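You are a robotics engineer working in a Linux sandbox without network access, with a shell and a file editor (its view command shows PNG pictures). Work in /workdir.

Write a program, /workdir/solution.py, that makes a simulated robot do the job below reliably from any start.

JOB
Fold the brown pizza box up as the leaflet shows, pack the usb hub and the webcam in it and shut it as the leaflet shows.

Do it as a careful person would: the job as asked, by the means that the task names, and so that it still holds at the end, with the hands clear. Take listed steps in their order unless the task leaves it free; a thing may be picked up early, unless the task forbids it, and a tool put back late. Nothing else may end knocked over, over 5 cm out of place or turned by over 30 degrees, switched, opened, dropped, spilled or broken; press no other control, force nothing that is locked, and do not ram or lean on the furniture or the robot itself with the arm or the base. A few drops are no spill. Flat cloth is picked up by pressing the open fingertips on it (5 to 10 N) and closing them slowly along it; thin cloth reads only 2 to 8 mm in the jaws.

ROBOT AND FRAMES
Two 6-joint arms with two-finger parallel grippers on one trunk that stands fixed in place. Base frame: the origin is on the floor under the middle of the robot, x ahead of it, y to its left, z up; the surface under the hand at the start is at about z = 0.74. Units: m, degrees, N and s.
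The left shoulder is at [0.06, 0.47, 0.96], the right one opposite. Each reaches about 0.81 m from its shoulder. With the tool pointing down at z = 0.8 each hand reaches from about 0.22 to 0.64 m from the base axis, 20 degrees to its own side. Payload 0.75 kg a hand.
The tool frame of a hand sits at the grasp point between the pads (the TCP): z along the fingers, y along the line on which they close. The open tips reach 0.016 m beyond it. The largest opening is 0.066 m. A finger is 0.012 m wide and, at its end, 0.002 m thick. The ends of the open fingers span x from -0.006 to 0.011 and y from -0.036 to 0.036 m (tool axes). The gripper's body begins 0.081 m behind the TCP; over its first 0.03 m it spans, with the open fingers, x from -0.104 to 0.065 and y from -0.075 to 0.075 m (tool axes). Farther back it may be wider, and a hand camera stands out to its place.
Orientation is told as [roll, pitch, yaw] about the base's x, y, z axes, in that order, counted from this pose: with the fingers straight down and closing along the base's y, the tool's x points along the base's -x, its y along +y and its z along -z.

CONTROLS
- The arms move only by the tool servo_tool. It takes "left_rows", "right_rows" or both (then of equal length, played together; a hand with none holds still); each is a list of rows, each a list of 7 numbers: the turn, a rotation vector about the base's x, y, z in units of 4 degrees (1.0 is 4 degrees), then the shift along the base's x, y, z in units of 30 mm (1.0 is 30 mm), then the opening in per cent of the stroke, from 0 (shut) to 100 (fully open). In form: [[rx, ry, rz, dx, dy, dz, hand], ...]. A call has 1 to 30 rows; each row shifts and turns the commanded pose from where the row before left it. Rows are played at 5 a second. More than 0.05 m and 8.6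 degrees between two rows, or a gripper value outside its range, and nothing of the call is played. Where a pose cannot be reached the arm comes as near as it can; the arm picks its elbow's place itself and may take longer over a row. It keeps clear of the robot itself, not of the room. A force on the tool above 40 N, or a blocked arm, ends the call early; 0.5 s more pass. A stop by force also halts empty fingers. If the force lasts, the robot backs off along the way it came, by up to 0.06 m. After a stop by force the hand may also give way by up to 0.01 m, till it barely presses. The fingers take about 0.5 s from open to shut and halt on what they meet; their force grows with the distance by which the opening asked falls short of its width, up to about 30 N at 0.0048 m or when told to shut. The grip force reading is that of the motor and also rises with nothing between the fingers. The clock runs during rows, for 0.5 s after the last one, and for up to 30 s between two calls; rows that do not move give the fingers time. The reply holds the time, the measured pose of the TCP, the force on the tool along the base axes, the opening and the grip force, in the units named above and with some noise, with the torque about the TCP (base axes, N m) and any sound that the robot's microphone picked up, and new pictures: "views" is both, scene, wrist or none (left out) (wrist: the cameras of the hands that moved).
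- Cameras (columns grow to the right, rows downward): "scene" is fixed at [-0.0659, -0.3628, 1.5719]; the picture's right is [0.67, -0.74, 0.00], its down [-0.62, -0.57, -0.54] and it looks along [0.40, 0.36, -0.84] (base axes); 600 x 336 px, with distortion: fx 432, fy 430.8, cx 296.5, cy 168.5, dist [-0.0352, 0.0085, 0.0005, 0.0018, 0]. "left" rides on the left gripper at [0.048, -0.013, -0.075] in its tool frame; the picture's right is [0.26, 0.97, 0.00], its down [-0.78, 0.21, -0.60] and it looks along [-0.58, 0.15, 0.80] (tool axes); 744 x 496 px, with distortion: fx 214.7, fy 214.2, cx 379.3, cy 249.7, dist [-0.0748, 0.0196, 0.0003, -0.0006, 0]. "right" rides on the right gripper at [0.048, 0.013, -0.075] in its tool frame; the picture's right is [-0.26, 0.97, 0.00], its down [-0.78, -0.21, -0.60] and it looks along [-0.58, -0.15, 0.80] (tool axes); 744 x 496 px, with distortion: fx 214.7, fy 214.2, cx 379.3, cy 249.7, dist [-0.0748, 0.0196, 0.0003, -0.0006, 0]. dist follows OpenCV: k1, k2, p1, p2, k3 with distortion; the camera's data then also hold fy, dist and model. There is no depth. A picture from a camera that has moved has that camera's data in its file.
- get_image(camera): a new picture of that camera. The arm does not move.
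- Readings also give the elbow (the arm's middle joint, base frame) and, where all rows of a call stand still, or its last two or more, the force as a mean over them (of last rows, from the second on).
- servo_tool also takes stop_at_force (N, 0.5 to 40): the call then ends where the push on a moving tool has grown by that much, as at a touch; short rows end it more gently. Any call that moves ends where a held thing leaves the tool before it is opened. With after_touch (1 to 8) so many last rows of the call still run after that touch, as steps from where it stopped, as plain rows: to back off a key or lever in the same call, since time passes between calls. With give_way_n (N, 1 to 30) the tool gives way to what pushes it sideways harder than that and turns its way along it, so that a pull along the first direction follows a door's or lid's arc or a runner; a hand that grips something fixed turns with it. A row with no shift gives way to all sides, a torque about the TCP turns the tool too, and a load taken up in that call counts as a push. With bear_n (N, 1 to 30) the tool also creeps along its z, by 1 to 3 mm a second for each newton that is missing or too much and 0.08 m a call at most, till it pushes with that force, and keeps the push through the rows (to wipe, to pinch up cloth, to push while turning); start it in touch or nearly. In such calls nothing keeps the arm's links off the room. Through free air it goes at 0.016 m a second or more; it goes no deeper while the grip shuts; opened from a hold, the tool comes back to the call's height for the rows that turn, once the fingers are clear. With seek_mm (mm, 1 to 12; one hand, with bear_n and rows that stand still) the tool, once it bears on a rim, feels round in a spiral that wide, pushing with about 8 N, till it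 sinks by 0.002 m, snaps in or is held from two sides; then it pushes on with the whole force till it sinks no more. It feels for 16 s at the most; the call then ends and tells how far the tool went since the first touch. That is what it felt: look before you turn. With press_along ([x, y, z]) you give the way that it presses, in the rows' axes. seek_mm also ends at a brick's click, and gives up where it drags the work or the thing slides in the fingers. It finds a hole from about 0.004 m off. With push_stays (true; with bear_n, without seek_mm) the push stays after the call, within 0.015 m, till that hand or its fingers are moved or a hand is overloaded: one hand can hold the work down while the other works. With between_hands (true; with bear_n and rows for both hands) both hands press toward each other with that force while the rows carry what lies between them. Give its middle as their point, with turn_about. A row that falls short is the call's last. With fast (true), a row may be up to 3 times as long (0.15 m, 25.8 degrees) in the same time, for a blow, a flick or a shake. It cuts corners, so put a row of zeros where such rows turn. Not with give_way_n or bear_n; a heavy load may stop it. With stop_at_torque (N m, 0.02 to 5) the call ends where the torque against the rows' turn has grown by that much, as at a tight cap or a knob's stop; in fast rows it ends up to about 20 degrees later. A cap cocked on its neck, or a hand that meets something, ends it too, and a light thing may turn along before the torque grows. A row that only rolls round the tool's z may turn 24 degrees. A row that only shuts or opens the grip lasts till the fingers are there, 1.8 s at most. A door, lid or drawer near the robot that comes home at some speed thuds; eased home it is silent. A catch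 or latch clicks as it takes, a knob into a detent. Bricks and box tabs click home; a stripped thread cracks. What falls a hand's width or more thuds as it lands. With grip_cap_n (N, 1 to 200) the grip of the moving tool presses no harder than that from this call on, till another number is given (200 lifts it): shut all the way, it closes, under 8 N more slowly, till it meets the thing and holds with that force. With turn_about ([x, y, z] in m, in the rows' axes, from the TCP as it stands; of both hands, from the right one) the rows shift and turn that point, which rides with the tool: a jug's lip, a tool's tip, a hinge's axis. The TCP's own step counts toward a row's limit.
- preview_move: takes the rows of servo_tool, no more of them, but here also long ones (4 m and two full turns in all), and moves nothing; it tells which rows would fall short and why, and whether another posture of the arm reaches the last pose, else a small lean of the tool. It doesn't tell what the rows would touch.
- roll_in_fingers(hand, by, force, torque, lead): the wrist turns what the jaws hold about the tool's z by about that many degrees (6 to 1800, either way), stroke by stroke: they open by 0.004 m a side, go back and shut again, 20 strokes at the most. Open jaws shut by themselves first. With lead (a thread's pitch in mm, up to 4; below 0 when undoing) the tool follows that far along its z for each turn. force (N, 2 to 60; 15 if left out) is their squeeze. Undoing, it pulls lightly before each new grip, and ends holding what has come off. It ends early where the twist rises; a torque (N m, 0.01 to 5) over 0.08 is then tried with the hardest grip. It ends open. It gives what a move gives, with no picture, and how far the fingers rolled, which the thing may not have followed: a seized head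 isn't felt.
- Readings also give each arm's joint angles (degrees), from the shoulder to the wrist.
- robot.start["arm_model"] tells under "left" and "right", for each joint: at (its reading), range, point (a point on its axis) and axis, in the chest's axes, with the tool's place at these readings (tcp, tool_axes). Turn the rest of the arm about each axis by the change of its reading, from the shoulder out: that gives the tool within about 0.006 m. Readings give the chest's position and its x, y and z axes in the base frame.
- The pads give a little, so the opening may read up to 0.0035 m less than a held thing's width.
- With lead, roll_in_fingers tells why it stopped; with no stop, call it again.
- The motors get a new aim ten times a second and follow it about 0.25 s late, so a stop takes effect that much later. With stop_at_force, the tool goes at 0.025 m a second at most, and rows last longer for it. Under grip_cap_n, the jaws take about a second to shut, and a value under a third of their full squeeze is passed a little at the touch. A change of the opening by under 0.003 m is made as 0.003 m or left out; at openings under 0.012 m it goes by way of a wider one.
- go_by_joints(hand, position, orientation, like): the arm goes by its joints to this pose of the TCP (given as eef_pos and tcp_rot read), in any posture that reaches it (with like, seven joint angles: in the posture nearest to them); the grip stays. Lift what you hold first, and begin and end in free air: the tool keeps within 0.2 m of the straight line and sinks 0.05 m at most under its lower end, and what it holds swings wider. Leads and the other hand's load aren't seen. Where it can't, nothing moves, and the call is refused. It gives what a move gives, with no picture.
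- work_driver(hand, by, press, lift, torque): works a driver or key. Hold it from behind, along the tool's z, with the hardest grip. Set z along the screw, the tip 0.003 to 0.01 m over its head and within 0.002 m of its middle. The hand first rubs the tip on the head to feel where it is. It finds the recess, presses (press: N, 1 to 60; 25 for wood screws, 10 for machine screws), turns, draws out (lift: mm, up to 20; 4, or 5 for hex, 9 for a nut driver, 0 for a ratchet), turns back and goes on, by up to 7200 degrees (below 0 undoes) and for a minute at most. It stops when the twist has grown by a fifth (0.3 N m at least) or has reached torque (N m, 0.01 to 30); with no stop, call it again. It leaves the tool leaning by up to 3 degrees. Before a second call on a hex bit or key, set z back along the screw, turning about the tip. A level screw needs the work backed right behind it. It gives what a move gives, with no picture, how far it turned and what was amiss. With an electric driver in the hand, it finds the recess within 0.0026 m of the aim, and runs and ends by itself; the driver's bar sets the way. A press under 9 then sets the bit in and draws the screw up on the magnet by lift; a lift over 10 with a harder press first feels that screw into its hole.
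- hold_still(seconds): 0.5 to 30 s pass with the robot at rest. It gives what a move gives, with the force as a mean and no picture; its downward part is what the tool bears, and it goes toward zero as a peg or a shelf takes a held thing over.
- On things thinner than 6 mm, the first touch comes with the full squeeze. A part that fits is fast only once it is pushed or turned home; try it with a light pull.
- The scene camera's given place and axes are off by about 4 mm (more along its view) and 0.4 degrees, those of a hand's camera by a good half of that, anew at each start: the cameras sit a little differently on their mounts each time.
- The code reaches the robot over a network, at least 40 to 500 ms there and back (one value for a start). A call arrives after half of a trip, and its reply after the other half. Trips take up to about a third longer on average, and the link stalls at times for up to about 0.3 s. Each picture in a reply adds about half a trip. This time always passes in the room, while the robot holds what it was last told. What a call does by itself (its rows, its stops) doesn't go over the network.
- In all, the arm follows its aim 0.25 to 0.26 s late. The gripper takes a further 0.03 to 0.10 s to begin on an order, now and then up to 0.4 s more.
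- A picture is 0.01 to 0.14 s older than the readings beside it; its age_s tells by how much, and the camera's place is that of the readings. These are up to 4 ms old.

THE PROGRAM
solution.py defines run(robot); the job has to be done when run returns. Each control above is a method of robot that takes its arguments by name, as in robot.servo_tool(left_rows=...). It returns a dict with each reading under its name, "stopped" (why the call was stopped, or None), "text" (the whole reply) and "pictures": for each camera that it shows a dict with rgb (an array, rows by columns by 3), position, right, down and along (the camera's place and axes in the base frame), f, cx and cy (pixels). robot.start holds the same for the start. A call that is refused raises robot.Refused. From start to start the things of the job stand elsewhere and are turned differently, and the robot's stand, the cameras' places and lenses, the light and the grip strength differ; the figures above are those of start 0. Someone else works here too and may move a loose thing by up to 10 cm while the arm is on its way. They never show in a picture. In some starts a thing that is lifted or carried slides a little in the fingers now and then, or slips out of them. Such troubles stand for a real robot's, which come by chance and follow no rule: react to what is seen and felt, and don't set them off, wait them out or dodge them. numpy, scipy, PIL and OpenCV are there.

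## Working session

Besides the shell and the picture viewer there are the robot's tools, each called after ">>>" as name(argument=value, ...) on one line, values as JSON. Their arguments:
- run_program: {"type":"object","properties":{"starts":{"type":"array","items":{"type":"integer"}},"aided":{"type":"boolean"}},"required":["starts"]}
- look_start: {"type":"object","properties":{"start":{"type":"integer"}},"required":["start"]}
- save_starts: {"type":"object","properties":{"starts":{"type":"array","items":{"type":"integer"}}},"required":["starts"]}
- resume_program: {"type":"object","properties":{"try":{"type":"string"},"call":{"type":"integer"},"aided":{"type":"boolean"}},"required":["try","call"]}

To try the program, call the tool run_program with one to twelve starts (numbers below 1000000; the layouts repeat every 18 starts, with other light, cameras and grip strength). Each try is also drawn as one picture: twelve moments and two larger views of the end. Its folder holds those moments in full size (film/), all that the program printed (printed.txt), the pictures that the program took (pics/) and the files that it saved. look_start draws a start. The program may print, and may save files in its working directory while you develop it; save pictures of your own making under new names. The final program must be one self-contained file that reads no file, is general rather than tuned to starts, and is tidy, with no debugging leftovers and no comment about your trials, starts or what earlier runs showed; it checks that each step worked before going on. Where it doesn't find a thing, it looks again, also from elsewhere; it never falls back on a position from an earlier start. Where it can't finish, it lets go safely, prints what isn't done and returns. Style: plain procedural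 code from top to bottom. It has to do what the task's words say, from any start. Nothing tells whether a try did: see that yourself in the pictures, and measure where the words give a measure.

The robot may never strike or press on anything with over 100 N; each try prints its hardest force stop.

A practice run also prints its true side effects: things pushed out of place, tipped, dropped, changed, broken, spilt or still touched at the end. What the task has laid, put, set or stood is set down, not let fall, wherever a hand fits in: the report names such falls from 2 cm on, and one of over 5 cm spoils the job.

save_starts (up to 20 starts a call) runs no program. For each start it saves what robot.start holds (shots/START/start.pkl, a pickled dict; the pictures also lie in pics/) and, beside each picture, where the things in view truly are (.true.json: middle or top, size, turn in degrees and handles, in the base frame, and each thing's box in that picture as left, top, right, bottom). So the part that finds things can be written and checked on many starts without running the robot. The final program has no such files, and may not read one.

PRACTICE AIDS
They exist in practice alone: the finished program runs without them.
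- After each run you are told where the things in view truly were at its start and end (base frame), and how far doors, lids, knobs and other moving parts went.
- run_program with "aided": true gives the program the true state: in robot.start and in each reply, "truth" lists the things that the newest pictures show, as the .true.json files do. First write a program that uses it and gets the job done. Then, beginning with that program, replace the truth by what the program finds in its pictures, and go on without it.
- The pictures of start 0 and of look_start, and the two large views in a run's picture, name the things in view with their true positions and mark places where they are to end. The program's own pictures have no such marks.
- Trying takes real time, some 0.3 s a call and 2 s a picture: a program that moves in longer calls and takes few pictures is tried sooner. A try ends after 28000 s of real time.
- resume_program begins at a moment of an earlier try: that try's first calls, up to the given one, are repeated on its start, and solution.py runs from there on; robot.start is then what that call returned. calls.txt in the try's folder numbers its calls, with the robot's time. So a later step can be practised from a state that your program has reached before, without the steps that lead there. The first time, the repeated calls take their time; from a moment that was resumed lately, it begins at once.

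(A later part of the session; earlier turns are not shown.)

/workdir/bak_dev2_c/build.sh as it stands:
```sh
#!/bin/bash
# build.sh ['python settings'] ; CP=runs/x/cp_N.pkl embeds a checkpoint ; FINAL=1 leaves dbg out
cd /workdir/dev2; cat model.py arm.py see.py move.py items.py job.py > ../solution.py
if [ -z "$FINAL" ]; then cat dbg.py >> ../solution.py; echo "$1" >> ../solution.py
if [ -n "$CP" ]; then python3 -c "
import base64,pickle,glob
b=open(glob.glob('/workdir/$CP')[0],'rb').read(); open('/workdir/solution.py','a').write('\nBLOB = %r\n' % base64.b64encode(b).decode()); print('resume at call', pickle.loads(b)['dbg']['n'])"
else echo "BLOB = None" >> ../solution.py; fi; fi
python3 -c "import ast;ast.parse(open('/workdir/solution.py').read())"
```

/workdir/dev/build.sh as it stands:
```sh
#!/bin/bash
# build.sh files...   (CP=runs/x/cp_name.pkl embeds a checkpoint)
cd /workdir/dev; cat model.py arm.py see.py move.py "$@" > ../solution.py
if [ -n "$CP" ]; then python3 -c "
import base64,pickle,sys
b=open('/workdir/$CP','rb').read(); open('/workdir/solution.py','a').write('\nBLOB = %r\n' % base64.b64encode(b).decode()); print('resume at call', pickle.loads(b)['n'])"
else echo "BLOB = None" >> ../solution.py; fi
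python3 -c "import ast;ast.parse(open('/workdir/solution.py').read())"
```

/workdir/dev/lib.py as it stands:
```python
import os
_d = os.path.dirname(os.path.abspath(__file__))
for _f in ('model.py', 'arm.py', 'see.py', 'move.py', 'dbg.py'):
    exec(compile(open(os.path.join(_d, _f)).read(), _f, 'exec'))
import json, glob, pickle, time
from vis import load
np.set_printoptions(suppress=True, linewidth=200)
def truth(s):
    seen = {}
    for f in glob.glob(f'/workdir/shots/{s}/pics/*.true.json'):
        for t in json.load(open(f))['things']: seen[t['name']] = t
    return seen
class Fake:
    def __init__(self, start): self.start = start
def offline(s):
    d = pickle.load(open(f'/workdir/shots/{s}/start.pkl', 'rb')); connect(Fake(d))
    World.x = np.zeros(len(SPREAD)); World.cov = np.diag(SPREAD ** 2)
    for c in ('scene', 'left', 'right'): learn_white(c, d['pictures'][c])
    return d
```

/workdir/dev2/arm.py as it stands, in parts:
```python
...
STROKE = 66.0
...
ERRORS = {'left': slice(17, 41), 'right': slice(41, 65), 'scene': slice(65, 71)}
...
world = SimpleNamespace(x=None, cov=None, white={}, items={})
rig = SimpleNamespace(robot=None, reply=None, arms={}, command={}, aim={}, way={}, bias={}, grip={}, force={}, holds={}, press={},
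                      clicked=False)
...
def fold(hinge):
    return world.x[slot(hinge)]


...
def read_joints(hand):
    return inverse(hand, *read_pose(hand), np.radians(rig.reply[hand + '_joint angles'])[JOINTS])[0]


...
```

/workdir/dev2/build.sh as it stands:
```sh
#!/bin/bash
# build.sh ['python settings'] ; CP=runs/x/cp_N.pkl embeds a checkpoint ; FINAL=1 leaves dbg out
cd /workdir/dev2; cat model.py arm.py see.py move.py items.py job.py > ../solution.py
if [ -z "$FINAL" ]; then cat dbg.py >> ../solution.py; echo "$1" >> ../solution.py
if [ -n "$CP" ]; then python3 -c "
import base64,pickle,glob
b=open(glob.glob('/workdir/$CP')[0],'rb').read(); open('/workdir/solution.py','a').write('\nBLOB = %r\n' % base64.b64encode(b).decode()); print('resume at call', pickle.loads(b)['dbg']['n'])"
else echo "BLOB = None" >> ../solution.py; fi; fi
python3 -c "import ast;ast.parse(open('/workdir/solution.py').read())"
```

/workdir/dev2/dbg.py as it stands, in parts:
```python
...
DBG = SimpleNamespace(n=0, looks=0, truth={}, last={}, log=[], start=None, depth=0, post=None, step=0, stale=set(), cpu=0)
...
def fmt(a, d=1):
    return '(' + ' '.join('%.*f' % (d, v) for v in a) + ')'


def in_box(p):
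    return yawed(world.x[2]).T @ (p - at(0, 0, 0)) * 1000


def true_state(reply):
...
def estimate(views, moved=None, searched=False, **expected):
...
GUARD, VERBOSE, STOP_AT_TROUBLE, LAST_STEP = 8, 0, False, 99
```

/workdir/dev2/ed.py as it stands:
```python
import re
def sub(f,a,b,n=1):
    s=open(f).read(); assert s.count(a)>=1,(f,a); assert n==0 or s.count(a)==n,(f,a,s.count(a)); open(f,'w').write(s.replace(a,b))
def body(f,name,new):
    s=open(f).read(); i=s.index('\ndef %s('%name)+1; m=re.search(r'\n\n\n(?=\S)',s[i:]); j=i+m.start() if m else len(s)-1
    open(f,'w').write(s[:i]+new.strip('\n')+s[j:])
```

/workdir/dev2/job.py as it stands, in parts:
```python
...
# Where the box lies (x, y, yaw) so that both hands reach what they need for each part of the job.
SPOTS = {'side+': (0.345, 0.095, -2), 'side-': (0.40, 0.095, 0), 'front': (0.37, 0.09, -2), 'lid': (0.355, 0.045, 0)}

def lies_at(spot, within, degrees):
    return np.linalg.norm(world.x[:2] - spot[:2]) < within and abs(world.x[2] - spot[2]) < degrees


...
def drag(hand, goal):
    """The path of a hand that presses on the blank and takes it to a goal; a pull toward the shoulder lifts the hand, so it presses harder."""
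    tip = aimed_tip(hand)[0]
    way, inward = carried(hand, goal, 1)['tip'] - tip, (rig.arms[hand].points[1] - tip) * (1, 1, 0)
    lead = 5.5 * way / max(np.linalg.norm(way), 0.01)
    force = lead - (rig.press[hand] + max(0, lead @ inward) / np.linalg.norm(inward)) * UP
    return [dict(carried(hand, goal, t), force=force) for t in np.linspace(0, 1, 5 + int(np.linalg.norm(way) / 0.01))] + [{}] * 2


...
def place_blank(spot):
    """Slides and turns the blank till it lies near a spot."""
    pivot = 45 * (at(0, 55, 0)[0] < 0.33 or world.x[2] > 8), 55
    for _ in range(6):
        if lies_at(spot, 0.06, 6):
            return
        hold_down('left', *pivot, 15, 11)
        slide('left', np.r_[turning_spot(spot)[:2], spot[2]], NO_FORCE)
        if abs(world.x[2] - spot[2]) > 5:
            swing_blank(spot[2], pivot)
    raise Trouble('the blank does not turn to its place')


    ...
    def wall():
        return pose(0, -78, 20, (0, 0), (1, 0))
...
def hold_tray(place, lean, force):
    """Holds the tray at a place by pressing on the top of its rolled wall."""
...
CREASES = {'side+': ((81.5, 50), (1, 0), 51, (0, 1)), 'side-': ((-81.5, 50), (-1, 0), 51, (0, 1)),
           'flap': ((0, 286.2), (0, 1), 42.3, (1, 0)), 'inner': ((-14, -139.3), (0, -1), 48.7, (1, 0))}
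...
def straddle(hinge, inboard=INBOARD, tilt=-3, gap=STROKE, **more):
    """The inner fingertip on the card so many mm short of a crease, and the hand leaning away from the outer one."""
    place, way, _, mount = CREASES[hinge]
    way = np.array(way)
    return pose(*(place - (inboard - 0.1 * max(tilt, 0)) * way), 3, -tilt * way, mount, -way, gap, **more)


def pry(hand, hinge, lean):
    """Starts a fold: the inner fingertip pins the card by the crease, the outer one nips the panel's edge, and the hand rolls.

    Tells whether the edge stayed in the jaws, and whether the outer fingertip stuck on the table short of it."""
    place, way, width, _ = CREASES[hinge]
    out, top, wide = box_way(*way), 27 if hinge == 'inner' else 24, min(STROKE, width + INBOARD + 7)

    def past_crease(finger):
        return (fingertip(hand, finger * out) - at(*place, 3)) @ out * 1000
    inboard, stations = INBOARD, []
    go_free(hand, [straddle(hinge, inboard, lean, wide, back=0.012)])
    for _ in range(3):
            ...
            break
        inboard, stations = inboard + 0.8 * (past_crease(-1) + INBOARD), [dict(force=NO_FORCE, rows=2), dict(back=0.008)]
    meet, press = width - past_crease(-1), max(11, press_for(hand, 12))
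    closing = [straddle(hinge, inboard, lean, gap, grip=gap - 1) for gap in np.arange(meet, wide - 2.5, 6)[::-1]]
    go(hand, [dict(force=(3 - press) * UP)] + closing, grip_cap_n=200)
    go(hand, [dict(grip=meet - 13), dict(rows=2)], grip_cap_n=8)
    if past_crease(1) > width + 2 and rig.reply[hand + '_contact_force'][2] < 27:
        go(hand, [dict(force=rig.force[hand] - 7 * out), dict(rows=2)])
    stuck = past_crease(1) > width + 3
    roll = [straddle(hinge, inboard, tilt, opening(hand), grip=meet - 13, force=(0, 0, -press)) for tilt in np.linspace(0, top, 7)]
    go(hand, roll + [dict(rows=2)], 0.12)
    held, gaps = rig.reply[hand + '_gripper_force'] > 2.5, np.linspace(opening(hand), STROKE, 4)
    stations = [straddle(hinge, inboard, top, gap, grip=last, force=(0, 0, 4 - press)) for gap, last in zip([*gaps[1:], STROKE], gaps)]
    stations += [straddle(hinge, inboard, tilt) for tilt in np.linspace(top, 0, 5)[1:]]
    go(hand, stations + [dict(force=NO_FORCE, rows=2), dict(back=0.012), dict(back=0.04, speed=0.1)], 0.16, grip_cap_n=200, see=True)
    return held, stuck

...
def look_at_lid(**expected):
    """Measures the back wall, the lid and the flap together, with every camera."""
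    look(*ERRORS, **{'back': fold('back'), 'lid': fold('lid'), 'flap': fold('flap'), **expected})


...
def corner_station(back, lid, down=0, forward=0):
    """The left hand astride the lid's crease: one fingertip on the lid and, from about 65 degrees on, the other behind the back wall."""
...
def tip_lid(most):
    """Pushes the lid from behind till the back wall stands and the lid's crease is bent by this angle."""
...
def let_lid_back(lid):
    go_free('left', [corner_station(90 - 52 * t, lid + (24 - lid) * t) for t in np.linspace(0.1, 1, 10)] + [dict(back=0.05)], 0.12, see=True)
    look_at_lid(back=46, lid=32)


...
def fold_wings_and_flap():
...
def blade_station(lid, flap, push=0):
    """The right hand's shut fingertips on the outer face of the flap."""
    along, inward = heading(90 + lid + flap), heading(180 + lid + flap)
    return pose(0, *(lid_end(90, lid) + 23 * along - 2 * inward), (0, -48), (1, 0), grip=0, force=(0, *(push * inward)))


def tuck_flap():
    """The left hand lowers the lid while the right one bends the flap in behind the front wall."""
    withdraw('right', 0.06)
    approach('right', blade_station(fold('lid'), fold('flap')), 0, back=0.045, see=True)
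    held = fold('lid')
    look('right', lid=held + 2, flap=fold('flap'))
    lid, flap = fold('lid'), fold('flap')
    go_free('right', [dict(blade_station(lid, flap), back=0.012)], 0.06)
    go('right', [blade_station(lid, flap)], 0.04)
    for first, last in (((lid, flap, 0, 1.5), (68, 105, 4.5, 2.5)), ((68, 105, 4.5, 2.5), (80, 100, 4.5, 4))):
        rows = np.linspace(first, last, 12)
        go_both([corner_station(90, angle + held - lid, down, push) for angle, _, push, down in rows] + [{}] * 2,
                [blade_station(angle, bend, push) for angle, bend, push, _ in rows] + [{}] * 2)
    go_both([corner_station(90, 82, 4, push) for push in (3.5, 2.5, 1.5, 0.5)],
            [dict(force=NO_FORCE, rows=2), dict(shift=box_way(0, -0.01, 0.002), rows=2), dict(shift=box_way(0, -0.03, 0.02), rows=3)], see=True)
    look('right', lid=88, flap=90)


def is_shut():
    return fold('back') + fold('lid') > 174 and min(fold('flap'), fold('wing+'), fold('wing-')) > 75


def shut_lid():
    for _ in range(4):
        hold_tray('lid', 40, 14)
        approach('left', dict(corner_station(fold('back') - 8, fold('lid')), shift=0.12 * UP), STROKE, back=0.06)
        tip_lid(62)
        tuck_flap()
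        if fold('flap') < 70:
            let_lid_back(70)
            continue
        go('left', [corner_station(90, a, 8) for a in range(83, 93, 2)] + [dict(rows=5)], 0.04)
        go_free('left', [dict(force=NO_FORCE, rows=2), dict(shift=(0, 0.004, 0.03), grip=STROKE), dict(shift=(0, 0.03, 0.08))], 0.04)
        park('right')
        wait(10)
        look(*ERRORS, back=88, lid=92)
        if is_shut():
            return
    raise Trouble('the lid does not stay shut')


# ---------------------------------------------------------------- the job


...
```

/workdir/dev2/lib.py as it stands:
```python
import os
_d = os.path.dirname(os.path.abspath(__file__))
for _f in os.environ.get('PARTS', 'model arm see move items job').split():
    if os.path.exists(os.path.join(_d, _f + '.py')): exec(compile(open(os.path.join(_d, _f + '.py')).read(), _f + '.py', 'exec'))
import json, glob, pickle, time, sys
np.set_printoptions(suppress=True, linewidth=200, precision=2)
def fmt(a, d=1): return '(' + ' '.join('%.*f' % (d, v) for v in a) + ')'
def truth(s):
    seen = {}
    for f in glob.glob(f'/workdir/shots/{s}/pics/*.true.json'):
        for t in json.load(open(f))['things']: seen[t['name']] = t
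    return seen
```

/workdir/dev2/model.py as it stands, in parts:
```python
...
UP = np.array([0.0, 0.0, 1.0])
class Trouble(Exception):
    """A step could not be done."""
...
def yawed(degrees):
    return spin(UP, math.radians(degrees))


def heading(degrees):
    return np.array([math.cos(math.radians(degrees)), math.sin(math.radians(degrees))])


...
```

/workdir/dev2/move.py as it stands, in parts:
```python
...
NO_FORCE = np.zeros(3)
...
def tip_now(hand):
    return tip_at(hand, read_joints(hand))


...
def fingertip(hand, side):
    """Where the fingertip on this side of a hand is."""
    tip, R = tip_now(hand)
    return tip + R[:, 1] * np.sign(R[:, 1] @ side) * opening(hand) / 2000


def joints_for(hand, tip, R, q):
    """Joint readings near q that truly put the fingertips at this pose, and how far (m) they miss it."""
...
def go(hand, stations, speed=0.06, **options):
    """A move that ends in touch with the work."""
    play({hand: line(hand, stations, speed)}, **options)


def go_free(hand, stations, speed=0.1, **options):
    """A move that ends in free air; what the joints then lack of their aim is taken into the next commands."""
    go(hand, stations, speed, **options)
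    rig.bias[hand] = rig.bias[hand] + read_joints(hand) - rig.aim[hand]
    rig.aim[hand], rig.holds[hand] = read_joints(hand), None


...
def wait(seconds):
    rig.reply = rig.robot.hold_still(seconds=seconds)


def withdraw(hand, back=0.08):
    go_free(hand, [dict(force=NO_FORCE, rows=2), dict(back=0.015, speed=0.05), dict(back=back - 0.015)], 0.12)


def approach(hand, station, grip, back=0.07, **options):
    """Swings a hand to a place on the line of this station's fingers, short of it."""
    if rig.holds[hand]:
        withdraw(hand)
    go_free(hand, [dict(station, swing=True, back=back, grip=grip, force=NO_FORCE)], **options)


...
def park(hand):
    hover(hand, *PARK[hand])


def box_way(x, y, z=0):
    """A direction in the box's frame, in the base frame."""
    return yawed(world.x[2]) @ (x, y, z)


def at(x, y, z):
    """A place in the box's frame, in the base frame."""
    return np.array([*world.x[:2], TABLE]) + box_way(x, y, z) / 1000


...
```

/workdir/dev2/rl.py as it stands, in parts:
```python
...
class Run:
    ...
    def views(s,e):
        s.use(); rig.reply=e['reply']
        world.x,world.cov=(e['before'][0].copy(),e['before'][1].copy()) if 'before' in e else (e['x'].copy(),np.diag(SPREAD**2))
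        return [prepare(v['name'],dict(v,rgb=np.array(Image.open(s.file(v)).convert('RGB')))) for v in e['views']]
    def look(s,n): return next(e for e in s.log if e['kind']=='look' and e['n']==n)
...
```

```bash
cd /workdir/dev2; python3 rl.py 075_start62 33 39 | cut -c1-220; python3 rl.py 075_start65 18 52 | cut -c1-200
```

```text
#33 p/overbend_side/wait 93 
#34 and_up/overbend_side 97 l tip(74 49 84) off(1 -1 -1) rot(0.2 0.2 0.2) F(1 -1 -6)/(0 0 0) w66.0 
   L16 l 0.68/148 box(335 100 4)(337 101 5 0) side+ 89/88 fear+ 0/-16 bear+ 0/-16
   L17 l 0.77/149 box(335 100 4)(337 101 5 0) fear+ -9/-16 bear+ -16/-16
#35 raise_sides/withdraw 102 r tip(-13 -109 50) off(2 -1 0) rot(0.1 0.3 -0.3) F(6 6 -5)/(0 0 0) w54.0 
#36 ank/hold_down/aim_at 108 l tip(1 71 78) off(1 -2 6) rot(-1.6 1.2 0.1) F(5 -6 -3)/(0 0 0) w54.0 
   L18 l 0.71/144 box(335 99 4)(337 100 4 0) 
#37 lace_blank/hold_down 111 l tip(-0 58 4) off(-0 3 -0) rot(0.1 -0.1 0.0) F(-2 4 22)/(0 0 -12) w53.8 
   L19 l 0.61/104 box(336 99 5)(337 100 4 0) 
#38 es/place_blank/slide 114 l tip(57 50 4) off(-10 3 -0) rot(0.6 0.1 0.9) F(2 -1 4)/(5 -1 -10) w53.5 stopped in row 12 (left hand): the force on the tool passed 
#39 ff/back_off/try_move 116 l tip(60 48 5) off(3 -2 1) rot(-0.1 -1.7 0.3) F(1 0 11)/(0 0 0) w66.0 
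#18 des/hold_down/aim_at 48 r tip(-18 -112 52) off(-3 -3 -5) rot(-1.4 0.7 0.3) F(-4 -5 4)/(0 0 0) w54.0 
   L13 r 0.71/182 box(313 105 0)(308 103 0 0) 
#19 aise_sides/hold_down 51 r tip(-14 -65 7) off(1 -2 2) rot(0.1 -0.3 -0.4) F(-2 -12 23)/(0 0 -12) w54.0 
   L14 r 0.82/134 box(313 105 0)(309 105 0 0) 
#20 raise_sides/slide 54 r tip(15 -74 7) off(1 -0 2) rot(0.3 -0.2 0.1) F(-6 1 17)/(5 -2 -11) w54.0 
   L15 r 0.84/130 box(339 100 -1)(333 100 -1 0) 
#21 raise_sides/slide 56 r tip(-7 -74 6) off(-2 -1 2) rot(-0.0 -0.8 0.7) F(-1 7 11)/(3 -3 -12) w53.6 
   L16 r 0.86/128 box(341 96 -1)(335 96 -1 0) 
#22 raise_sides/slide 58 r tip(-8 -72 6) off(0 -1 1) rot(-0.2 -1.8 1.7) F(-1 7 13)/(3 0 -17) w54.0 
#23 up/start_fold/aim_at 64 l tip(107 50 67) off(-3 -0 -5) rot(1.0 -1.6 -0.1) F(-7 6 1)/(0 0 0) w66.0 
   L17 l 0.83/125 box(341 96 -1)(336 94 -1 0) 
#24 nd_up/start_fold/pry 66 l tip(105 49 12) off(-1 -1 -1) rot(0.4 -0.1 0.0) F(-3 2 3)/(0 0 0) w66.0 
#25 nd_up/start_fold/pry 68 l tip(108 50 2) off(2 0 1) rot(-0.5 -0.2 0.3) F(-5 4 16)/(0 0 -9) w65.8 
#26 nd_up/start_fold/pry 69 l tip(107 51 2) off(5 1 1) rot(-0.7 -0.4 1.0) F(11 -7 5)/(0 0 -10) w55.6 
#27 nd_up/start_fold/pry 74 l tip(108 54 3) off(6 4 1) rot(-0.6 -0.5 0.9) F(7 -3 2)/(0 0 -10) w45.6 
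#28 nd_up/start_fold/pry 76 l tip(102 57 12) off(6 7 -0) rot(-0.1 0.3 1.9) F(10 -6 7)/(0 0 -13) w42.4 
#29 nd_up/start_fold/pry 80 l tip(110 51 52) off(4 1 -3) rot(-0.2 0.1 0.4) F(1 -0 -4)/(0 0 0) w66.0 
   L18 l 0.85/118 box(337 96 1)(332 95 1 0) 
#30 nd_up/start_fold/pry 82 l tip(112 49 14) off(5 -1 1) rot(-0.4 -0.6 0.1) F(-4 4 2)/(0 0 0) w66.0 
#31 nd_up/start_fold/pry 84 l tip(104 51 3) off(-2 1 2) rot(-0.1 0.3 0.7) F(-2 3 20)/(0 0 -9) w65.3 
#32 nd_up/start_fold/pry 85 l tip(106 51 3) off(2 1 2) rot(-0.2 -0.1 0.6) F(8 -5 3)/(0 0 -8) w60.8 
#33 nd_up/start_fold/pry 88 l tip(108 53 2) off(4 3 1) rot(-0.2 -0.3 0.9) F(7 -1 2)/(0 0 -8) w49.0 
#34 nd_up/start_fold/pry 90 l tip(99 57 13) off(2 7 -0) rot(0.5 0.7 1.9) F(8 -5 6)/(0 0 -11) w46.6 
#35 nd_up/start_fold/pry 94 l tip(105 52 51) off(-1 2 -4) rot(0.2 0.4 0.2) F(1 -0 -4)/(0 0 0) w66.0 
   L19 l 0.86/118 box(334 96 3)(329 95 3 0) 
#36 nd_up/start_fold/pry 96 l tip(102 50 12) off(-4 -0 -0) rot(0.2 0.1 0.2) F(-7 4 3)/(0 0 0) w66.0 
#37 nd_up/start_fold/pry 97 l tip(107 50 3) off(1 -0 3) rot(-0.2 0.2 0.4) F(-3 1 20)/(0 0 -9) w64.6 
#38 nd_up/start_fold/pry 99 l tip(110 50 3) off(8 0 2) rot(-0.7 -0.5 0.2) F(9 -5 4)/(0 0 -8) w57.4 
#39 nd_up/start_fold/pry 101 l tip(110 52 2) off(9 2 1) rot(-0.5 -0.7 0.4) F(6 -2 2)/(0 0 -8) w45.6 
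#40 nd_up/start_fold/pry 104 l tip(102 57 12) off(5 7 -0) rot(0.5 0.4 1.6) F(5 -4 7)/(0 0 -11) w43.4 
#41 nd_up/start_fold/pry 107 l tip(109 52 52) off(3 2 -3) rot(0.3 0.6 0.1) F(1 -0 -5)/(0 0 0) w66.0 
   L20 l 0.85/118 box(332 97 5)(327 95 5 0) 
#42 nd_up/start_fold/pry 109 l tip(108 52 12) off(1 2 -0) rot(-0.3 0.0 0.0) F(-5 5 3)/(0 0 0) w66.0 
#43 nd_up/start_fold/pry 110 l tip(107 49 4) off(1 -1 3) rot(0.1 -0.1 0.6) F(-2 3 20)/(0 0 -9) w64.6 
#44 nd_up/start_fold/pry 112 l tip(109 50 3) off(8 -1 3) rot(-0.2 -0.6 0.3) F(11 -8 4)/(0 0 -8) w57.4 
#45 nd_up/start_fold/pry 114 l tip(110 52 3) off(8 2 2) rot(-0.1 -0.6 0.5) F(3 0 1)/(0 0 -8) w45.1 
#46 nd_up/start_fold/pry 117 l tip(101 56 12) off(5 6 -0) rot(0.8 0.5 1.5) F(6 -5 5)/(0 0 -11) w42.8 
#47 nd_up/start_fold/pry 120 l tip(108 49 54) off(2 -1 -1) rot(0.5 0.7 0.0) F(1 -1 -4)/(0 0 0) w65.8 
   L21 l 0.85/119 box(328 97 6)(324 96 7 0) 
#48 nd_up/start_fold/pry 122 l tip(108 47 14) off(1 -3 2) rot(0.1 0.2 -0.3) F(-5 5 3)/(0 0 0) w65.8 
#49 nd_up/start_fold/pry 124 l tip(108 50 3) off(2 -0 4) rot(-0.4 -0.3 0.2) F(1 0 22)/(0 0 -9) w64.9 
#50 nd_up/start_fold/pry 126 l tip(110 51 3) off(9 1 2) rot(-0.8 -0.8 0.3) F(11 -8 6)/(0 0 -8) w56.4 
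#51 nd_up/start_fold/pry 128 l tip(111 52 2) off(10 2 2) rot(-1.0 -1.1 0.5) F(12 -9 2)/(0 0 -8) w44.9 
#52 ff/back_off/try_move 129 l tip(108 51 3) off(-3 -1 0) rot(-0.0 0.0 0.4) F(2 -3 3)/(0 0 0) w58.4 
```

```bash
cd /workdir/dev2; cat > /tmp/r4.py <<'E'
import sys; sys.path.insert(0,'/workdir/dev2')
from rl import *
import glob,os
for d in sorted(sum([glob.glob('/workdir/runs/%s_start*'%n) for n in sys.argv[1:]],[])):
    name=os.path.basename(d); R=Run(name); groups=[]; cur=None
    for e in R.log:
        if e['kind']=='move' and e['where'].endswith('pry'):
            if cur is None: cur=[]; groups.append(cur)
            cur.append(e)
        else: cur=None
    out=name[9:]; last=None
    for g in groups:
        h=list(g[0]['hands'])[0]; world.x=g[0]['x']; rig.reply=g[0]['reply']; p=yawed(world.x[2]).T@(tip_now(h)[0]-at(0,0,0))*1000
        hinge='inner' if h=='right' else 'flap' if p[1]>200 else 'side+' if p[0]>0 else 'side-'
        place,way,width,_=CREASES[hinge]; w=box_way(*way); c=at(*place,0)
        g=[e for e in g if h in e['hands']]
        if len(g)<6: continue
        k=max(i for i,e in enumerate(g) if abs(e['hands'][h]['force'][2]+9)<1e-6 and e['hands'][h]['grip']>60)
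        rig.reply=g[k]['reply']; z=rig.reply[h+'_contact_force'][2]; dz=(fingertip(h,w)-fingertip(h,-w))[2]*1000
        rig.reply=g[-3]['reply']; i,o=(fingertip(h,-w)-c)@w*1000,(fingertip(h,w)-c)@w*1000-width
        out+=' %s%.0f,%.1f:%.0f,%.0f%s'%('|'+(hinge[-1] if 'side' in hinge else hinge[0])+' ' if hinge!=last else '',z,dz,i,o,'' if g[-2]['reply'][h+'_gripper_force']>2.5 else 'X'); last=hinge
    print(out)
E
python3 /tmp/r4.py 073 074 075
```

```text
Traceback (most recent call last):
  File "/tmp/r4.py", line 18, in <module>
    k=max(i for i,e in enumerate(g) if abs(e['hands'][h]['force'][2]+9)<1e-6 and e['hands'][h]['grip']>60)
ValueError: max() iterable argument is empty
```

```bash
cd /workdir/dev2; sed -i "s/k=max(i for i,e in enumerate(g) if .*/k=max([1]+[i for i,e in enumerate(g) if abs(e['hands'][h]['force'][2]+9)<1e-6 and e['hands'][h]['grip']>63])/" /tmp/r4.py; python3 /tmp/r4.py 073 074 075
```

```text
30 |+ 21,-3.0:-4,-1 |- 16,-3.0:-2,-0 |i 24,-3.5:-4,-2 |f 26,-3.0:-3,0
34 |+ 22,-3.7:-2,-1 |- 23,-3.4:-4,1 |i 21,-3.3:-6,-1 |f 23,-3.2:-3,5X 28,-4.0:5,6 22,-2.7:-6,-0
37 |+ 22,-3.5:-5,2X 20,-4.5:2,-1 |- 24,-3.1:-5,-3 |i 20,-3.2:-3,-2 |f 23,-3.2:-3,-0
46 |+ 23,-3.0:-2,-2 |- 26,-3.2:-5,1 |i 21,-3.4:-5,-2 |f 24,-2.9:-6,-2
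51 |+ 23,-3.0:-5,-1X 19,-4.0:-1,-3 |- 26,-3.3:-4,2 |i 21,-2.9:-6,-1 |f 31,-2.8:-6,5 22,-3.1:-3,0
53 |+ 22,-3.8:-2,-1X 21,-4.6:2,-2 |- 25,-3.3:-3,-1 |i 25,-3.2:2,-7X 20,-4.7:4,-0 18,-2.8:-7,-11X 24,-4.9:-11,-4X 28,-6.0:-4,7X 21,-3.7:-6,-7X 21,-4.2:-5,4X 23,-5.9:-14,-11X 21,-3.7:-5,-7X 20,-4.8:-4,-7X 24,-5.6:-2,8 21,-3.7:-5,-8X 22,-4.8:-3,6X 23,-5.6:-6,7X 19,-3.7:-7,2X 24,-4.7:-5,6X 25,-6.4:-5,6X 20,-3.3:-7,-3X 25,-5.0:-10,5X
36 |+ 18,-3.3:-2,0 |- 19,-3.5:-1,-2 20,-3.5:-2,-3 24,-3.5:-2,-3
39 |+ 20,-3.1:-4,-1 |- 16,-3.4:-1,2 |i 19,-3.1:-6,-1 |f 16,-3.3:-1,6X 32,-4.3:4,8X 39,-5.2:7,7X 23,-3.2:-1,0
41 |+ 14,-3.1:-6,-0 |- 16,-3.7:2,-3 |i 12,-3.7:-1,-2 |f 20,-2.9:-5,1
42 |+ 16,-3.3:-3,1 |- 19,-3.2:-4,-1 |i 18,-3.1:-5,-1 |f 15,-3.1:-5,0
43 |+ 17,-3.1:-5,-2 |- 24,-3.3:-1,1 |i 22,-3.1:-8,-1X 23,-5.0:-0,6X 26,-5.8:1,8X 18,-3.4:-6,-0 19,-3.4:-5,-1 |f 15,-3.1:-3,-0
53 |+ 18,-3.4:-4,-2 |- 20,-3.3:-2,-1 |i 13,-3.4:-7,-2X 18,-4.0:-2,-2 |f 22,-3.0:-6,6X 24,-4.2:6,8X 31,-5.1:6,7X 18,-3.0:-4,-0
54 |+ 17,-2.9:-5,1X 19,-4.4:2,-2 |- 16,-3.4:-3,-1 |i 17,-3.6:-6,-1 |f 16,-3.1:-3,-1
56 |+ 16,-3.3:-5,1X 15,-4.1:-1,-0 |- 17,-3.5:-0,-2 |i 19,-3.2:-5,-2 |f 10,-3.0:-6,0
58 |+ 20,-3.2:-4,-1 |- 20,-3.2:-4,0 |i 17,-3.6:-4,-2 |f 17,-2.9:-5,-1
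62 |+ 18,-3.4:-2,0 |- 14,-3.7:-8,-1 |i 15,-3.7:-3,-1 |f 18,-2.9:-6,-0
63 |+ 18,-3.8:-3,0 |- 14,-3.5:-6,-3 |i 15,-3.1:-7,-2 |f 24,-2.8:-7,-1
65 |+ 16,-3.2:4,-2X 20,-4.5:2,-0X 20,-5.2:6,1X 20,-5.6:6,-0X 19,-3.0:-5,2X 18,-3.9:-1,1 |- 16,-3.6:-3,-3 |i 18,-3.4:-6,-1 22,-3.2:-6,-1 |f 10,-3.0:-8,-0
67 |+ 17,-3.5:-4,-0 |- 18,-3.5:-1,-1 |i 14,-4.0:-5,-1 |f 28,-3.0:-3,6X 21,-2.3:-7,-1
68 |+ 16,-3.3:-4,2X 17,-3.9:-1,1 |- 20,-3.3:-1,-3 |i 19,-3.6:-2,-1 |f 17,-3.1:-5,0
```

```bash
cd /workdir/dev2; cat > /tmp/r5.py <<'E'
import sys; sys.path.insert(0,'/workdir/dev2')
from rl import *
R=Run('075_start65')
e=[e for e in R.log if e['kind']=='move' and e['call']==51][0]
rig.reply=e['reply']; world.x=e['x'].copy()
print(np.degrees(rig.arms['left'].limits).round())
for box in [(0.345,0.095,-2),(0.335,0.095,0),(0.328,0.097,6),(0.32,0.1,8),(0.36,0.095,-2),(0.36,0.095,-8)]:
    world.x[:3]=box; q=read_joints('left'); o=''
    for tilt in (0,12,24):
        s=straddle('side+',8.5,tilt,45); q,miss=joints_for('left',s['tip'],s['axes'],q); o+=' %s %.4f'%(fmt(np.degrees(q),0),miss)
    print(box,o)
E
python3 /tmp/r5.py
cat > /tmp/r6.py <<'E'
import sys; sys.path.insert(0,'/workdir/dev2')
from rl import *
import glob,os
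for d in sorted(sum([glob.glob('/workdir/runs/%s_start*'%n) for n in sys.argv[1:]],[])):
    name=os.path.basename(d); R=Run(name); o=''; prev={}
    for e in R.log:
        if e['kind']=='move':
            if e['where'].endswith(('place_blank/slide','swing_blank')) :
                for h in e['hands']:
                    if h=='right' or 'slide' in e['where']:
                        d_=(np.array(e['reply'][h+'_eef_pos'])-prev[h+'_eef_pos'])*1000
                        if np.linalg.norm(d_)>12: o+=' %s%s z%.0f>%.0f%s'%(h[0],fmt(d_[:2],0),prev[h+'_contact_force'][2],e['reply'][h+'_contact_force'][2],'STOP' if e['reply']['stopped'] else '')
            prev=e['reply']
    if o: print(name[9:],o)
E
python3 /tmp/r6.py 072 073 074 075
```

```text
[[-175.  175.]
 [-104.   70.]
 [   2.  178.]
 [-175.  175.]
 [-105.  126.]
 [-175.  175.]]
(0.345, 0.095, -2)  (41 45 80 -1 57 129) 0.0000 (44 40 90 -13 43 141) 0.0000 (48 37 99 -35 33 164) 0.0000
(0.335, 0.095, 0)  (42 43 83 -1 55 132) 0.0000 (45 39 93 -14 42 145) 0.0000 (49 36 101 -37 33 168) 0.0000
(0.328, 0.097, 6)  (42 41 89 -1 52 138) 0.0000 (46 37 97 -16 41 153) 0.0000 (50 34 104 -39 35 176) 0.0039
(0.32, 0.1, 8)  (42 39 92 -1 50 140) 0.0000 (46 35 100 -17 40 156) 0.0000 (51 33 106 -40 35 176) 0.0176
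(0.36, 0.095, -2)  (40 47 76 -1 59 128) 0.0000 (43 42 87 -13 44 139) 0.0000 (47 38 96 -33 33 160) 0.0000
(0.36, 0.095, -8)  (40 49 72 -1 60 123) 0.0000 (43 43 85 -11 45 132) 0.0000 (46 39 95 -31 32 152) 0.0000
19  l(-59 -73) z19>14
22  l(-53 -27) z20>8 r(32 2) z22>20
26  l(-35 24) z21>12 r(-24 -7) z23>12
28  l(74 -11) z21>22
33  l(33 -18) z21>20
35  l(-103 -144) z23>18 l(-18 -11) z18>8 r(-29 -10) z15>18 r(-13 -1) z18>15
34  l(-33 -79) z18>22 r(33 1) z24>19
37  l(-60 -74) z22>14
46  l(72 -10) z23>19
51  l(35 -12) z16>24
53  l(-105 -143) z21>21 l(-14 -9) z21>10 r(-28 -9) z18>15 r(-26 -3) z15>15
36  l(-26 -7) z18>12 r(29 2) z19>22 r(18 2) z22>24
39  l(-65 -25) z20>11 r(24 3) z24>18
41  l(-129 -139) z21>3 l(17 -5) z3>9 r(25 -3) z23>4STOP r(37 -1) z30>16 r(30 0) z16>16 r(19 4) z16>16
42  l(104 3) z24>18
43  l(22 -52) z20>22 r(-30 -16) z18>18 r(-29 -9) z18>16 r(-30 -4) z16>12 r(-30 1) z12>13
53  l(-102 -143) z20>23 l(-14 -5) z23>12 r(-27 -9) z16>16 r(-23 -3) z16>15
54  l(-23 -9) z19>10 r(32 2) z26>15 r(19 2) z15>18 l(34 -6) z19>4STOP
56  l(-25 -50) z19>20 r(-30 -16) z17>18 r(-28 -11) z18>16 r(-30 -4) z16>14 l(36 -6) z20>24 r(-29 -7) z16>14 r(-30 0) z14>13 l(16 -4) z23>24 l(26 -2) z19>4STOP
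58  l(-50 -26) z22>8 r(26 3) z25>20 l(63 -4) z24>18
62  l(-37 23) z20>14 r(-20 -7) z18>16 l(59 -4) z22>4STOP
63  l(-93 -33) z24>9 r(-30 -8) z23>13 r(-32 -2) z13>12 r(-13 1) z12>12
65  l(-73 19) z20>12 r(-31 -10) z22>14 r(-31 -4) z14>12 r(-25 2) z12>12 l(13 1) z20>20 r(-28 -3) z21>15 l(64 -7) z24>18
67  l(-61 -1) z22>9 r(34 -0) z26>18 r(16 1) z18>20
68  l(-104 74) z20>12 l(-12 4) z12>11 r(-32 -3) z23>13 r(-26 0) z13>10
```

```bash
cd /workdir/dev2; cp -r ../dev2 ../bak_dev2_d; cat > /tmp/e2.py <<'E'
import sys; sys.path.insert(0,'/workdir/dev2')
from ed import *
sub('job.py',"'side+': (0.345, 0.095, -2), 'side-': (0.40, 0.095, 0)","'side+': (0.345, 0.095, -4), 'side-': (0.40, 0.095, -2)")
sub('job.py',"if lies_at(spot, 0.06, 6):","if lies_at(spot, 0.08, 6):")
sub('job.py',"max(0, lead @ inward) / np.linalg.norm(inward)","lead @ inward / np.linalg.norm(inward)")
sub('job.py',"a pull toward the shoulder lifts the hand, so it presses harder.","a pull toward the shoulder lifts the hand, and a push digs it in.")
sub('job.py',"and whether the outer fingertip stuck on the table short of it.","and whether the outer fingertip bore too hard on the table to close in.")
sub('job.py',"stuck = past_crease(1) > width + 3","stuck = past_crease(1) > width + 3 or past_crease(-1) > 3")
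body('job.py','tuck_flap','''def tuck_flap():
    """The right hand bends the flap in and keeps it so while the left one lowers the lid. Tells whether it went in behind the front wall."""
    withdraw('right', 0.06)
    approach('right', blade_station(fold('lid'), fold('flap')), 0, back=0.045, see=True)
    held = fold('lid')
    look('right', lid=held + 2, flap=fold('flap'))
    lid, flap, finger = fold('lid'), fold('flap'), tip_now('left')[0]
    go_free('right', [dict(blade_station(lid, flap), back=0.012)], 0.06)
    go('right', [blade_station(lid, flap)], 0.04)
    rows = np.linspace((flap, 0), (105, 4.5), 10)
    go_both([corner_station(90, held, 1.5, push) for _, push in rows] + [{}] * 2, [blade_station(lid, *row) for row in rows] + [{}] * 2)
    lead = lid - held + (tip_now('left')[0] - finger) @ box_way(0, *heading(180 + lid)) * 1000
    rows = np.linspace((lid, 105, 1.5), (80, 100, 4), 20)
    go_both([corner_station(90, angle - lead, down, 4.5) for angle, _, down in rows] + [{}] * 2,
            [blade_station(angle, bend, 4.5) for angle, bend, _ in rows] + [{}] * 2)
    go_both([corner_station(90, 82, 4, push) for push in (3.5, 2.5, 1.5, 0.5)],
            [dict(force=NO_FORCE, rows=2), dict(shift=box_way(0, -0.01, 0.002), rows=2), dict(shift=box_way(0, -0.03, 0.02), rows=3)], see=True)
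    look('right', lid=88, flap=90)
    return fold('lid') > 78 and fold('flap') > 70
''')
body('job.py','shut_lid','''def shut_lid():
    for _ in range(4):
        if fold('flap') < 45:
            fold_wings_and_flap()
        hold_tray('lid', 40, 14)
        approach('left', dict(corner_station(fold('back') - 8, fold('lid')), shift=0.12 * UP), STROKE, back=0.06)
        tip_lid(51)
        if not tuck_flap():
            let_lid_back(70)
            continue
        go('left', [corner_station(90, a, 8) for a in range(83, 93, 2)] + [dict(rows=5)], 0.04)
        go_free('left', [dict(force=NO_FORCE, rows=2), dict(shift=(0, 0.004, 0.03), grip=STROKE), dict(shift=(0, 0.03, 0.08))], 0.04)
        park('right')
        wait(10)
        look(*ERRORS, back=88, lid=92)
        if is_shut():
            return
        go_free('left', [dict(back=0.08)])
        look_at_lid(back=55, lid=50, flap=45)
    raise Trouble('the lid does not stay shut')
''')
E
python3 /tmp/e2.py; cat > /tmp/r7.py <<'E'
import sys; sys.path.insert(0,'/workdir/dev2')
from rl import *
R=Run('075_start68'); e=R.look(90); vs=R.views(e)
print(estimate(vs,back=88,lid=92), [round(fold(h)) for h in ('back','lid','flap')])
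print(estimate(vs,back=55,lid=50,flap=45), [round(fold(h)) for h in ('back','lid','flap')], e['truth'])
E
python3 /tmp/r7.py | cut -c1-300
cat > /tmp/x1.py <<'E'
GUARD=0; STOP_AT_TROUBLE=False
_go_both=go_both
def go_both(*a, **o):
    _go_both(*a, **o); t={}
    for c in ('scene','right'):
        r=rig.robot.robot.get_image(camera=c); t.update(true_state(r))
    print('#%d'%DBG.n, ' '.join('%s %.1f'%(h,t[h]) for h in ('back','lid','flap') if h in t), 'l',fmt(in_box(tip_now('left')[0])[1:],0), fmt(rig.reply['left_contact_force'][1:],0), 'r',fmt(in_box(tip_now('right')[0])[1:],0))
E
CP='runs/075_start68/cp_9.pkl' ./build.sh "$(cat /tmp/x1.py)"
```

```text
(np.float32(0.61189425), 270) [92, 9, 85]
(np.float32(0.9398857), 288) [56, 57, 31] {'box': (0.361, 0.045, 0.741, 0.0, 0), 'lid': 56.1, 'flap': 29.1, 'wing+': 92.5, 'wing-': 92.8, 'back': 57.7, 'bear+': 89.5, 'bear-': 88.5, 'side+': 89.9, 'side-': 89.0, 'top': 83.0, 'front': 89.5, 'usb hub': (0.389, 0.041, 0.751, -90.0, 0), 'webcam': (0.333
resume at call 237
```

>>> resume_program(try="075_start68", call=237, aided=true)

```text
start 68: the program ran to its end; ended at 867 s after 26 calls; force stops 0; side effects: none; picture: runs/077_start68/film.png
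truly, at the start (base frame, m): brown pizza box middle [0.44, 0.017, 0.741], turned 12.0 degrees; usb hub middle [0.568, -0.232, 0.748], turned -82.0 degrees; brown pizza box inside top [0.44, 0.019, 0.743], turned 12.0 degrees; webcam middle [0.344, -0.219, 0.749], turned 72.0 degrees; memory module middle [0.388, -0.348, 0.769], turned -90.0 degrees; wireless card middle [0.325, -0.37, 0.77], turned -90.0 degrees; brown pizza box left side middle [0.336, -0.005, 0.741], turned to -0.0 degrees (shut 90.0, open 0.0); brown pizza box left back ear middle [0.313, 0.099, 0.741], turned to 0.0 degrees (shut 90.0, open 0.0); memory module middle [0.388, -0.392, 0.769], turned -90.0 degrees; brown pizza box left front ear middle [0.358, -0.11, 0.741], turned to -0.0 degrees (shut 90.0, open 0.0); hard disk middle [0.505, -0.348, 0.789], turned -90.0 degrees; brown pizza box inner wall middle [0.475, -0.144, 0.741], turned to -0.0 degrees (shut 90.0, open 0.0); slotted holder middle [0.438, -0.37, 0.754], turned -90.0 degrees; hard disk middle [0.505, -0.392, 0.789], turned -90.0 degrees; brown pizza box wall top middle [0.469, -0.116, 0.741], turned to -0.0 degrees (shut 90.0, open 0.0); brown pizza box back wall middle [0.418, 0.122, 0.741], turned to -0.0 degrees (shut 90.0, open 0.0)
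truly, at the end (base frame, m): brown pizza box inside top [0.353, 0.052, 0.743], turned 1.0 degrees; brown pizza box back wall middle [0.352, 0.133, 0.767], turned to 87.7 degrees (shut 90.0, open 0.0); brown pizza box lid middle [0.353, 0.058, 0.789], turned to 94.8 degrees (shut 90.0, open 0.0); brown pizza box left back ear middle [0.299, 0.128, 0.767], turned to 89.9 degrees (shut 90.0, open 0.0); brown pizza box left lid wing middle [0.277, 0.054, 0.769], turned to 92.3 degrees (shut 90.0, open 0.0); brown pizza box right side middle [0.435, 0.052, 0.767], turned to 90.0 degrees (shut 90.0, open 0.0); brown pizza box left side middle [0.272, 0.05, 0.767], turned to 89.7 degrees (shut 90.0, open 0.0); brown pizza box wall top middle [0.354, -0.028, 0.793], turned to 82.5 degrees (shut 90.0, open 0.0); brown pizza box lid flap middle [0.354, -0.02, 0.765], turned to 85.0 degrees (shut 90.0, open 0.0); brown pizza box inner wall middle [0.354, -0.024, 0.768], turned to 96.6 degrees (shut 90.0, open 0.0); brown pizza box front wall middle [0.354, -0.031, 0.767], turned to 89.5 degrees (shut 90.0, open 0.0); brown pizza box left front ear middle [0.302, -0.028, 0.767], turned to 89.6 degrees (shut 90.0, open 0.0); wireless card middle [0.325, -0.37, 0.77], turned -90.0 degrees; memory module middle [0.388, -0.348, 0.769], turned -90.0 degrees; memory module middle [0.388, -0.392, 0.769], turned -90.0 degrees; hard disk middle [0.505, -0.348, 0.789], turned -90.0 degrees
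truly, parts that move: brown pizza box left side turns from 90 (shut) to 0 (open) degrees: -0 at the start, -0 to 89.7 on the way, 89.7 at the end; brown pizza box left back ear turns from 90 (shut) to 0 (open) degrees: 0 at the start, 0 to 94.7 on the way, 89.9 at the end; brown pizza box left front ear turns from 90 (shut) to 0 (open) degrees: -0 at the start, -0 to 89.6 on the way, 89.6 at the end; brown pizza box inner wall turns from 90 (shut) to 0 (open) degrees: -0 at the start, -0 to 96.7 on the way, 96.6 at the end; brown pizza box wall top turns from 90 (shut) to 0 (open) degrees: -0 at the start, -0 to 82.5 on the way, 82.5 at the end; brown pizza box back wall turns from 90 (shut) to 0 (open) degrees: -0 at the start, -0 to 89.4 on the way, 87.7 at the end; brown pizza box front wall turns from 90 (shut) to 0 (open) degrees: 89.5 at the start, 89.5 to 89.5 on the way, 89.5 at the end; brown pizza box right side turns from 90 (shut) to 0 (open) degrees: 90 at the start, 90 to 90 on the way, 90 at the end
#248 back 84.0 lid 66.9 flap 98.2 l (68 61) (7 3) r (-53 116)
#249 back 87.0 lid 86.6 flap 91.2 l (61 46) (8 4) r (-67 59)
#250 back 87.8 lid 94.6 flap 85.1 l (61 41) (3 7) r (-110 79)
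9 shut_lid #237-257 back 87/88 lid 95/95 flap 91/85
cpu 12 of 14
```

```bash
cd /workdir/dev2; ./build.sh 'GUARD=0; STOP_AT_TROUBLE=False'; python3 dry.py 0 6 2>&1 | tail -5
```

```text
0 calls 200 pics 75 time 591 u->(382 42 90) w->(328 42 90)
6 calls 196 pics 72 time 583 u->(382 42 90) w->(328 42 90)
```

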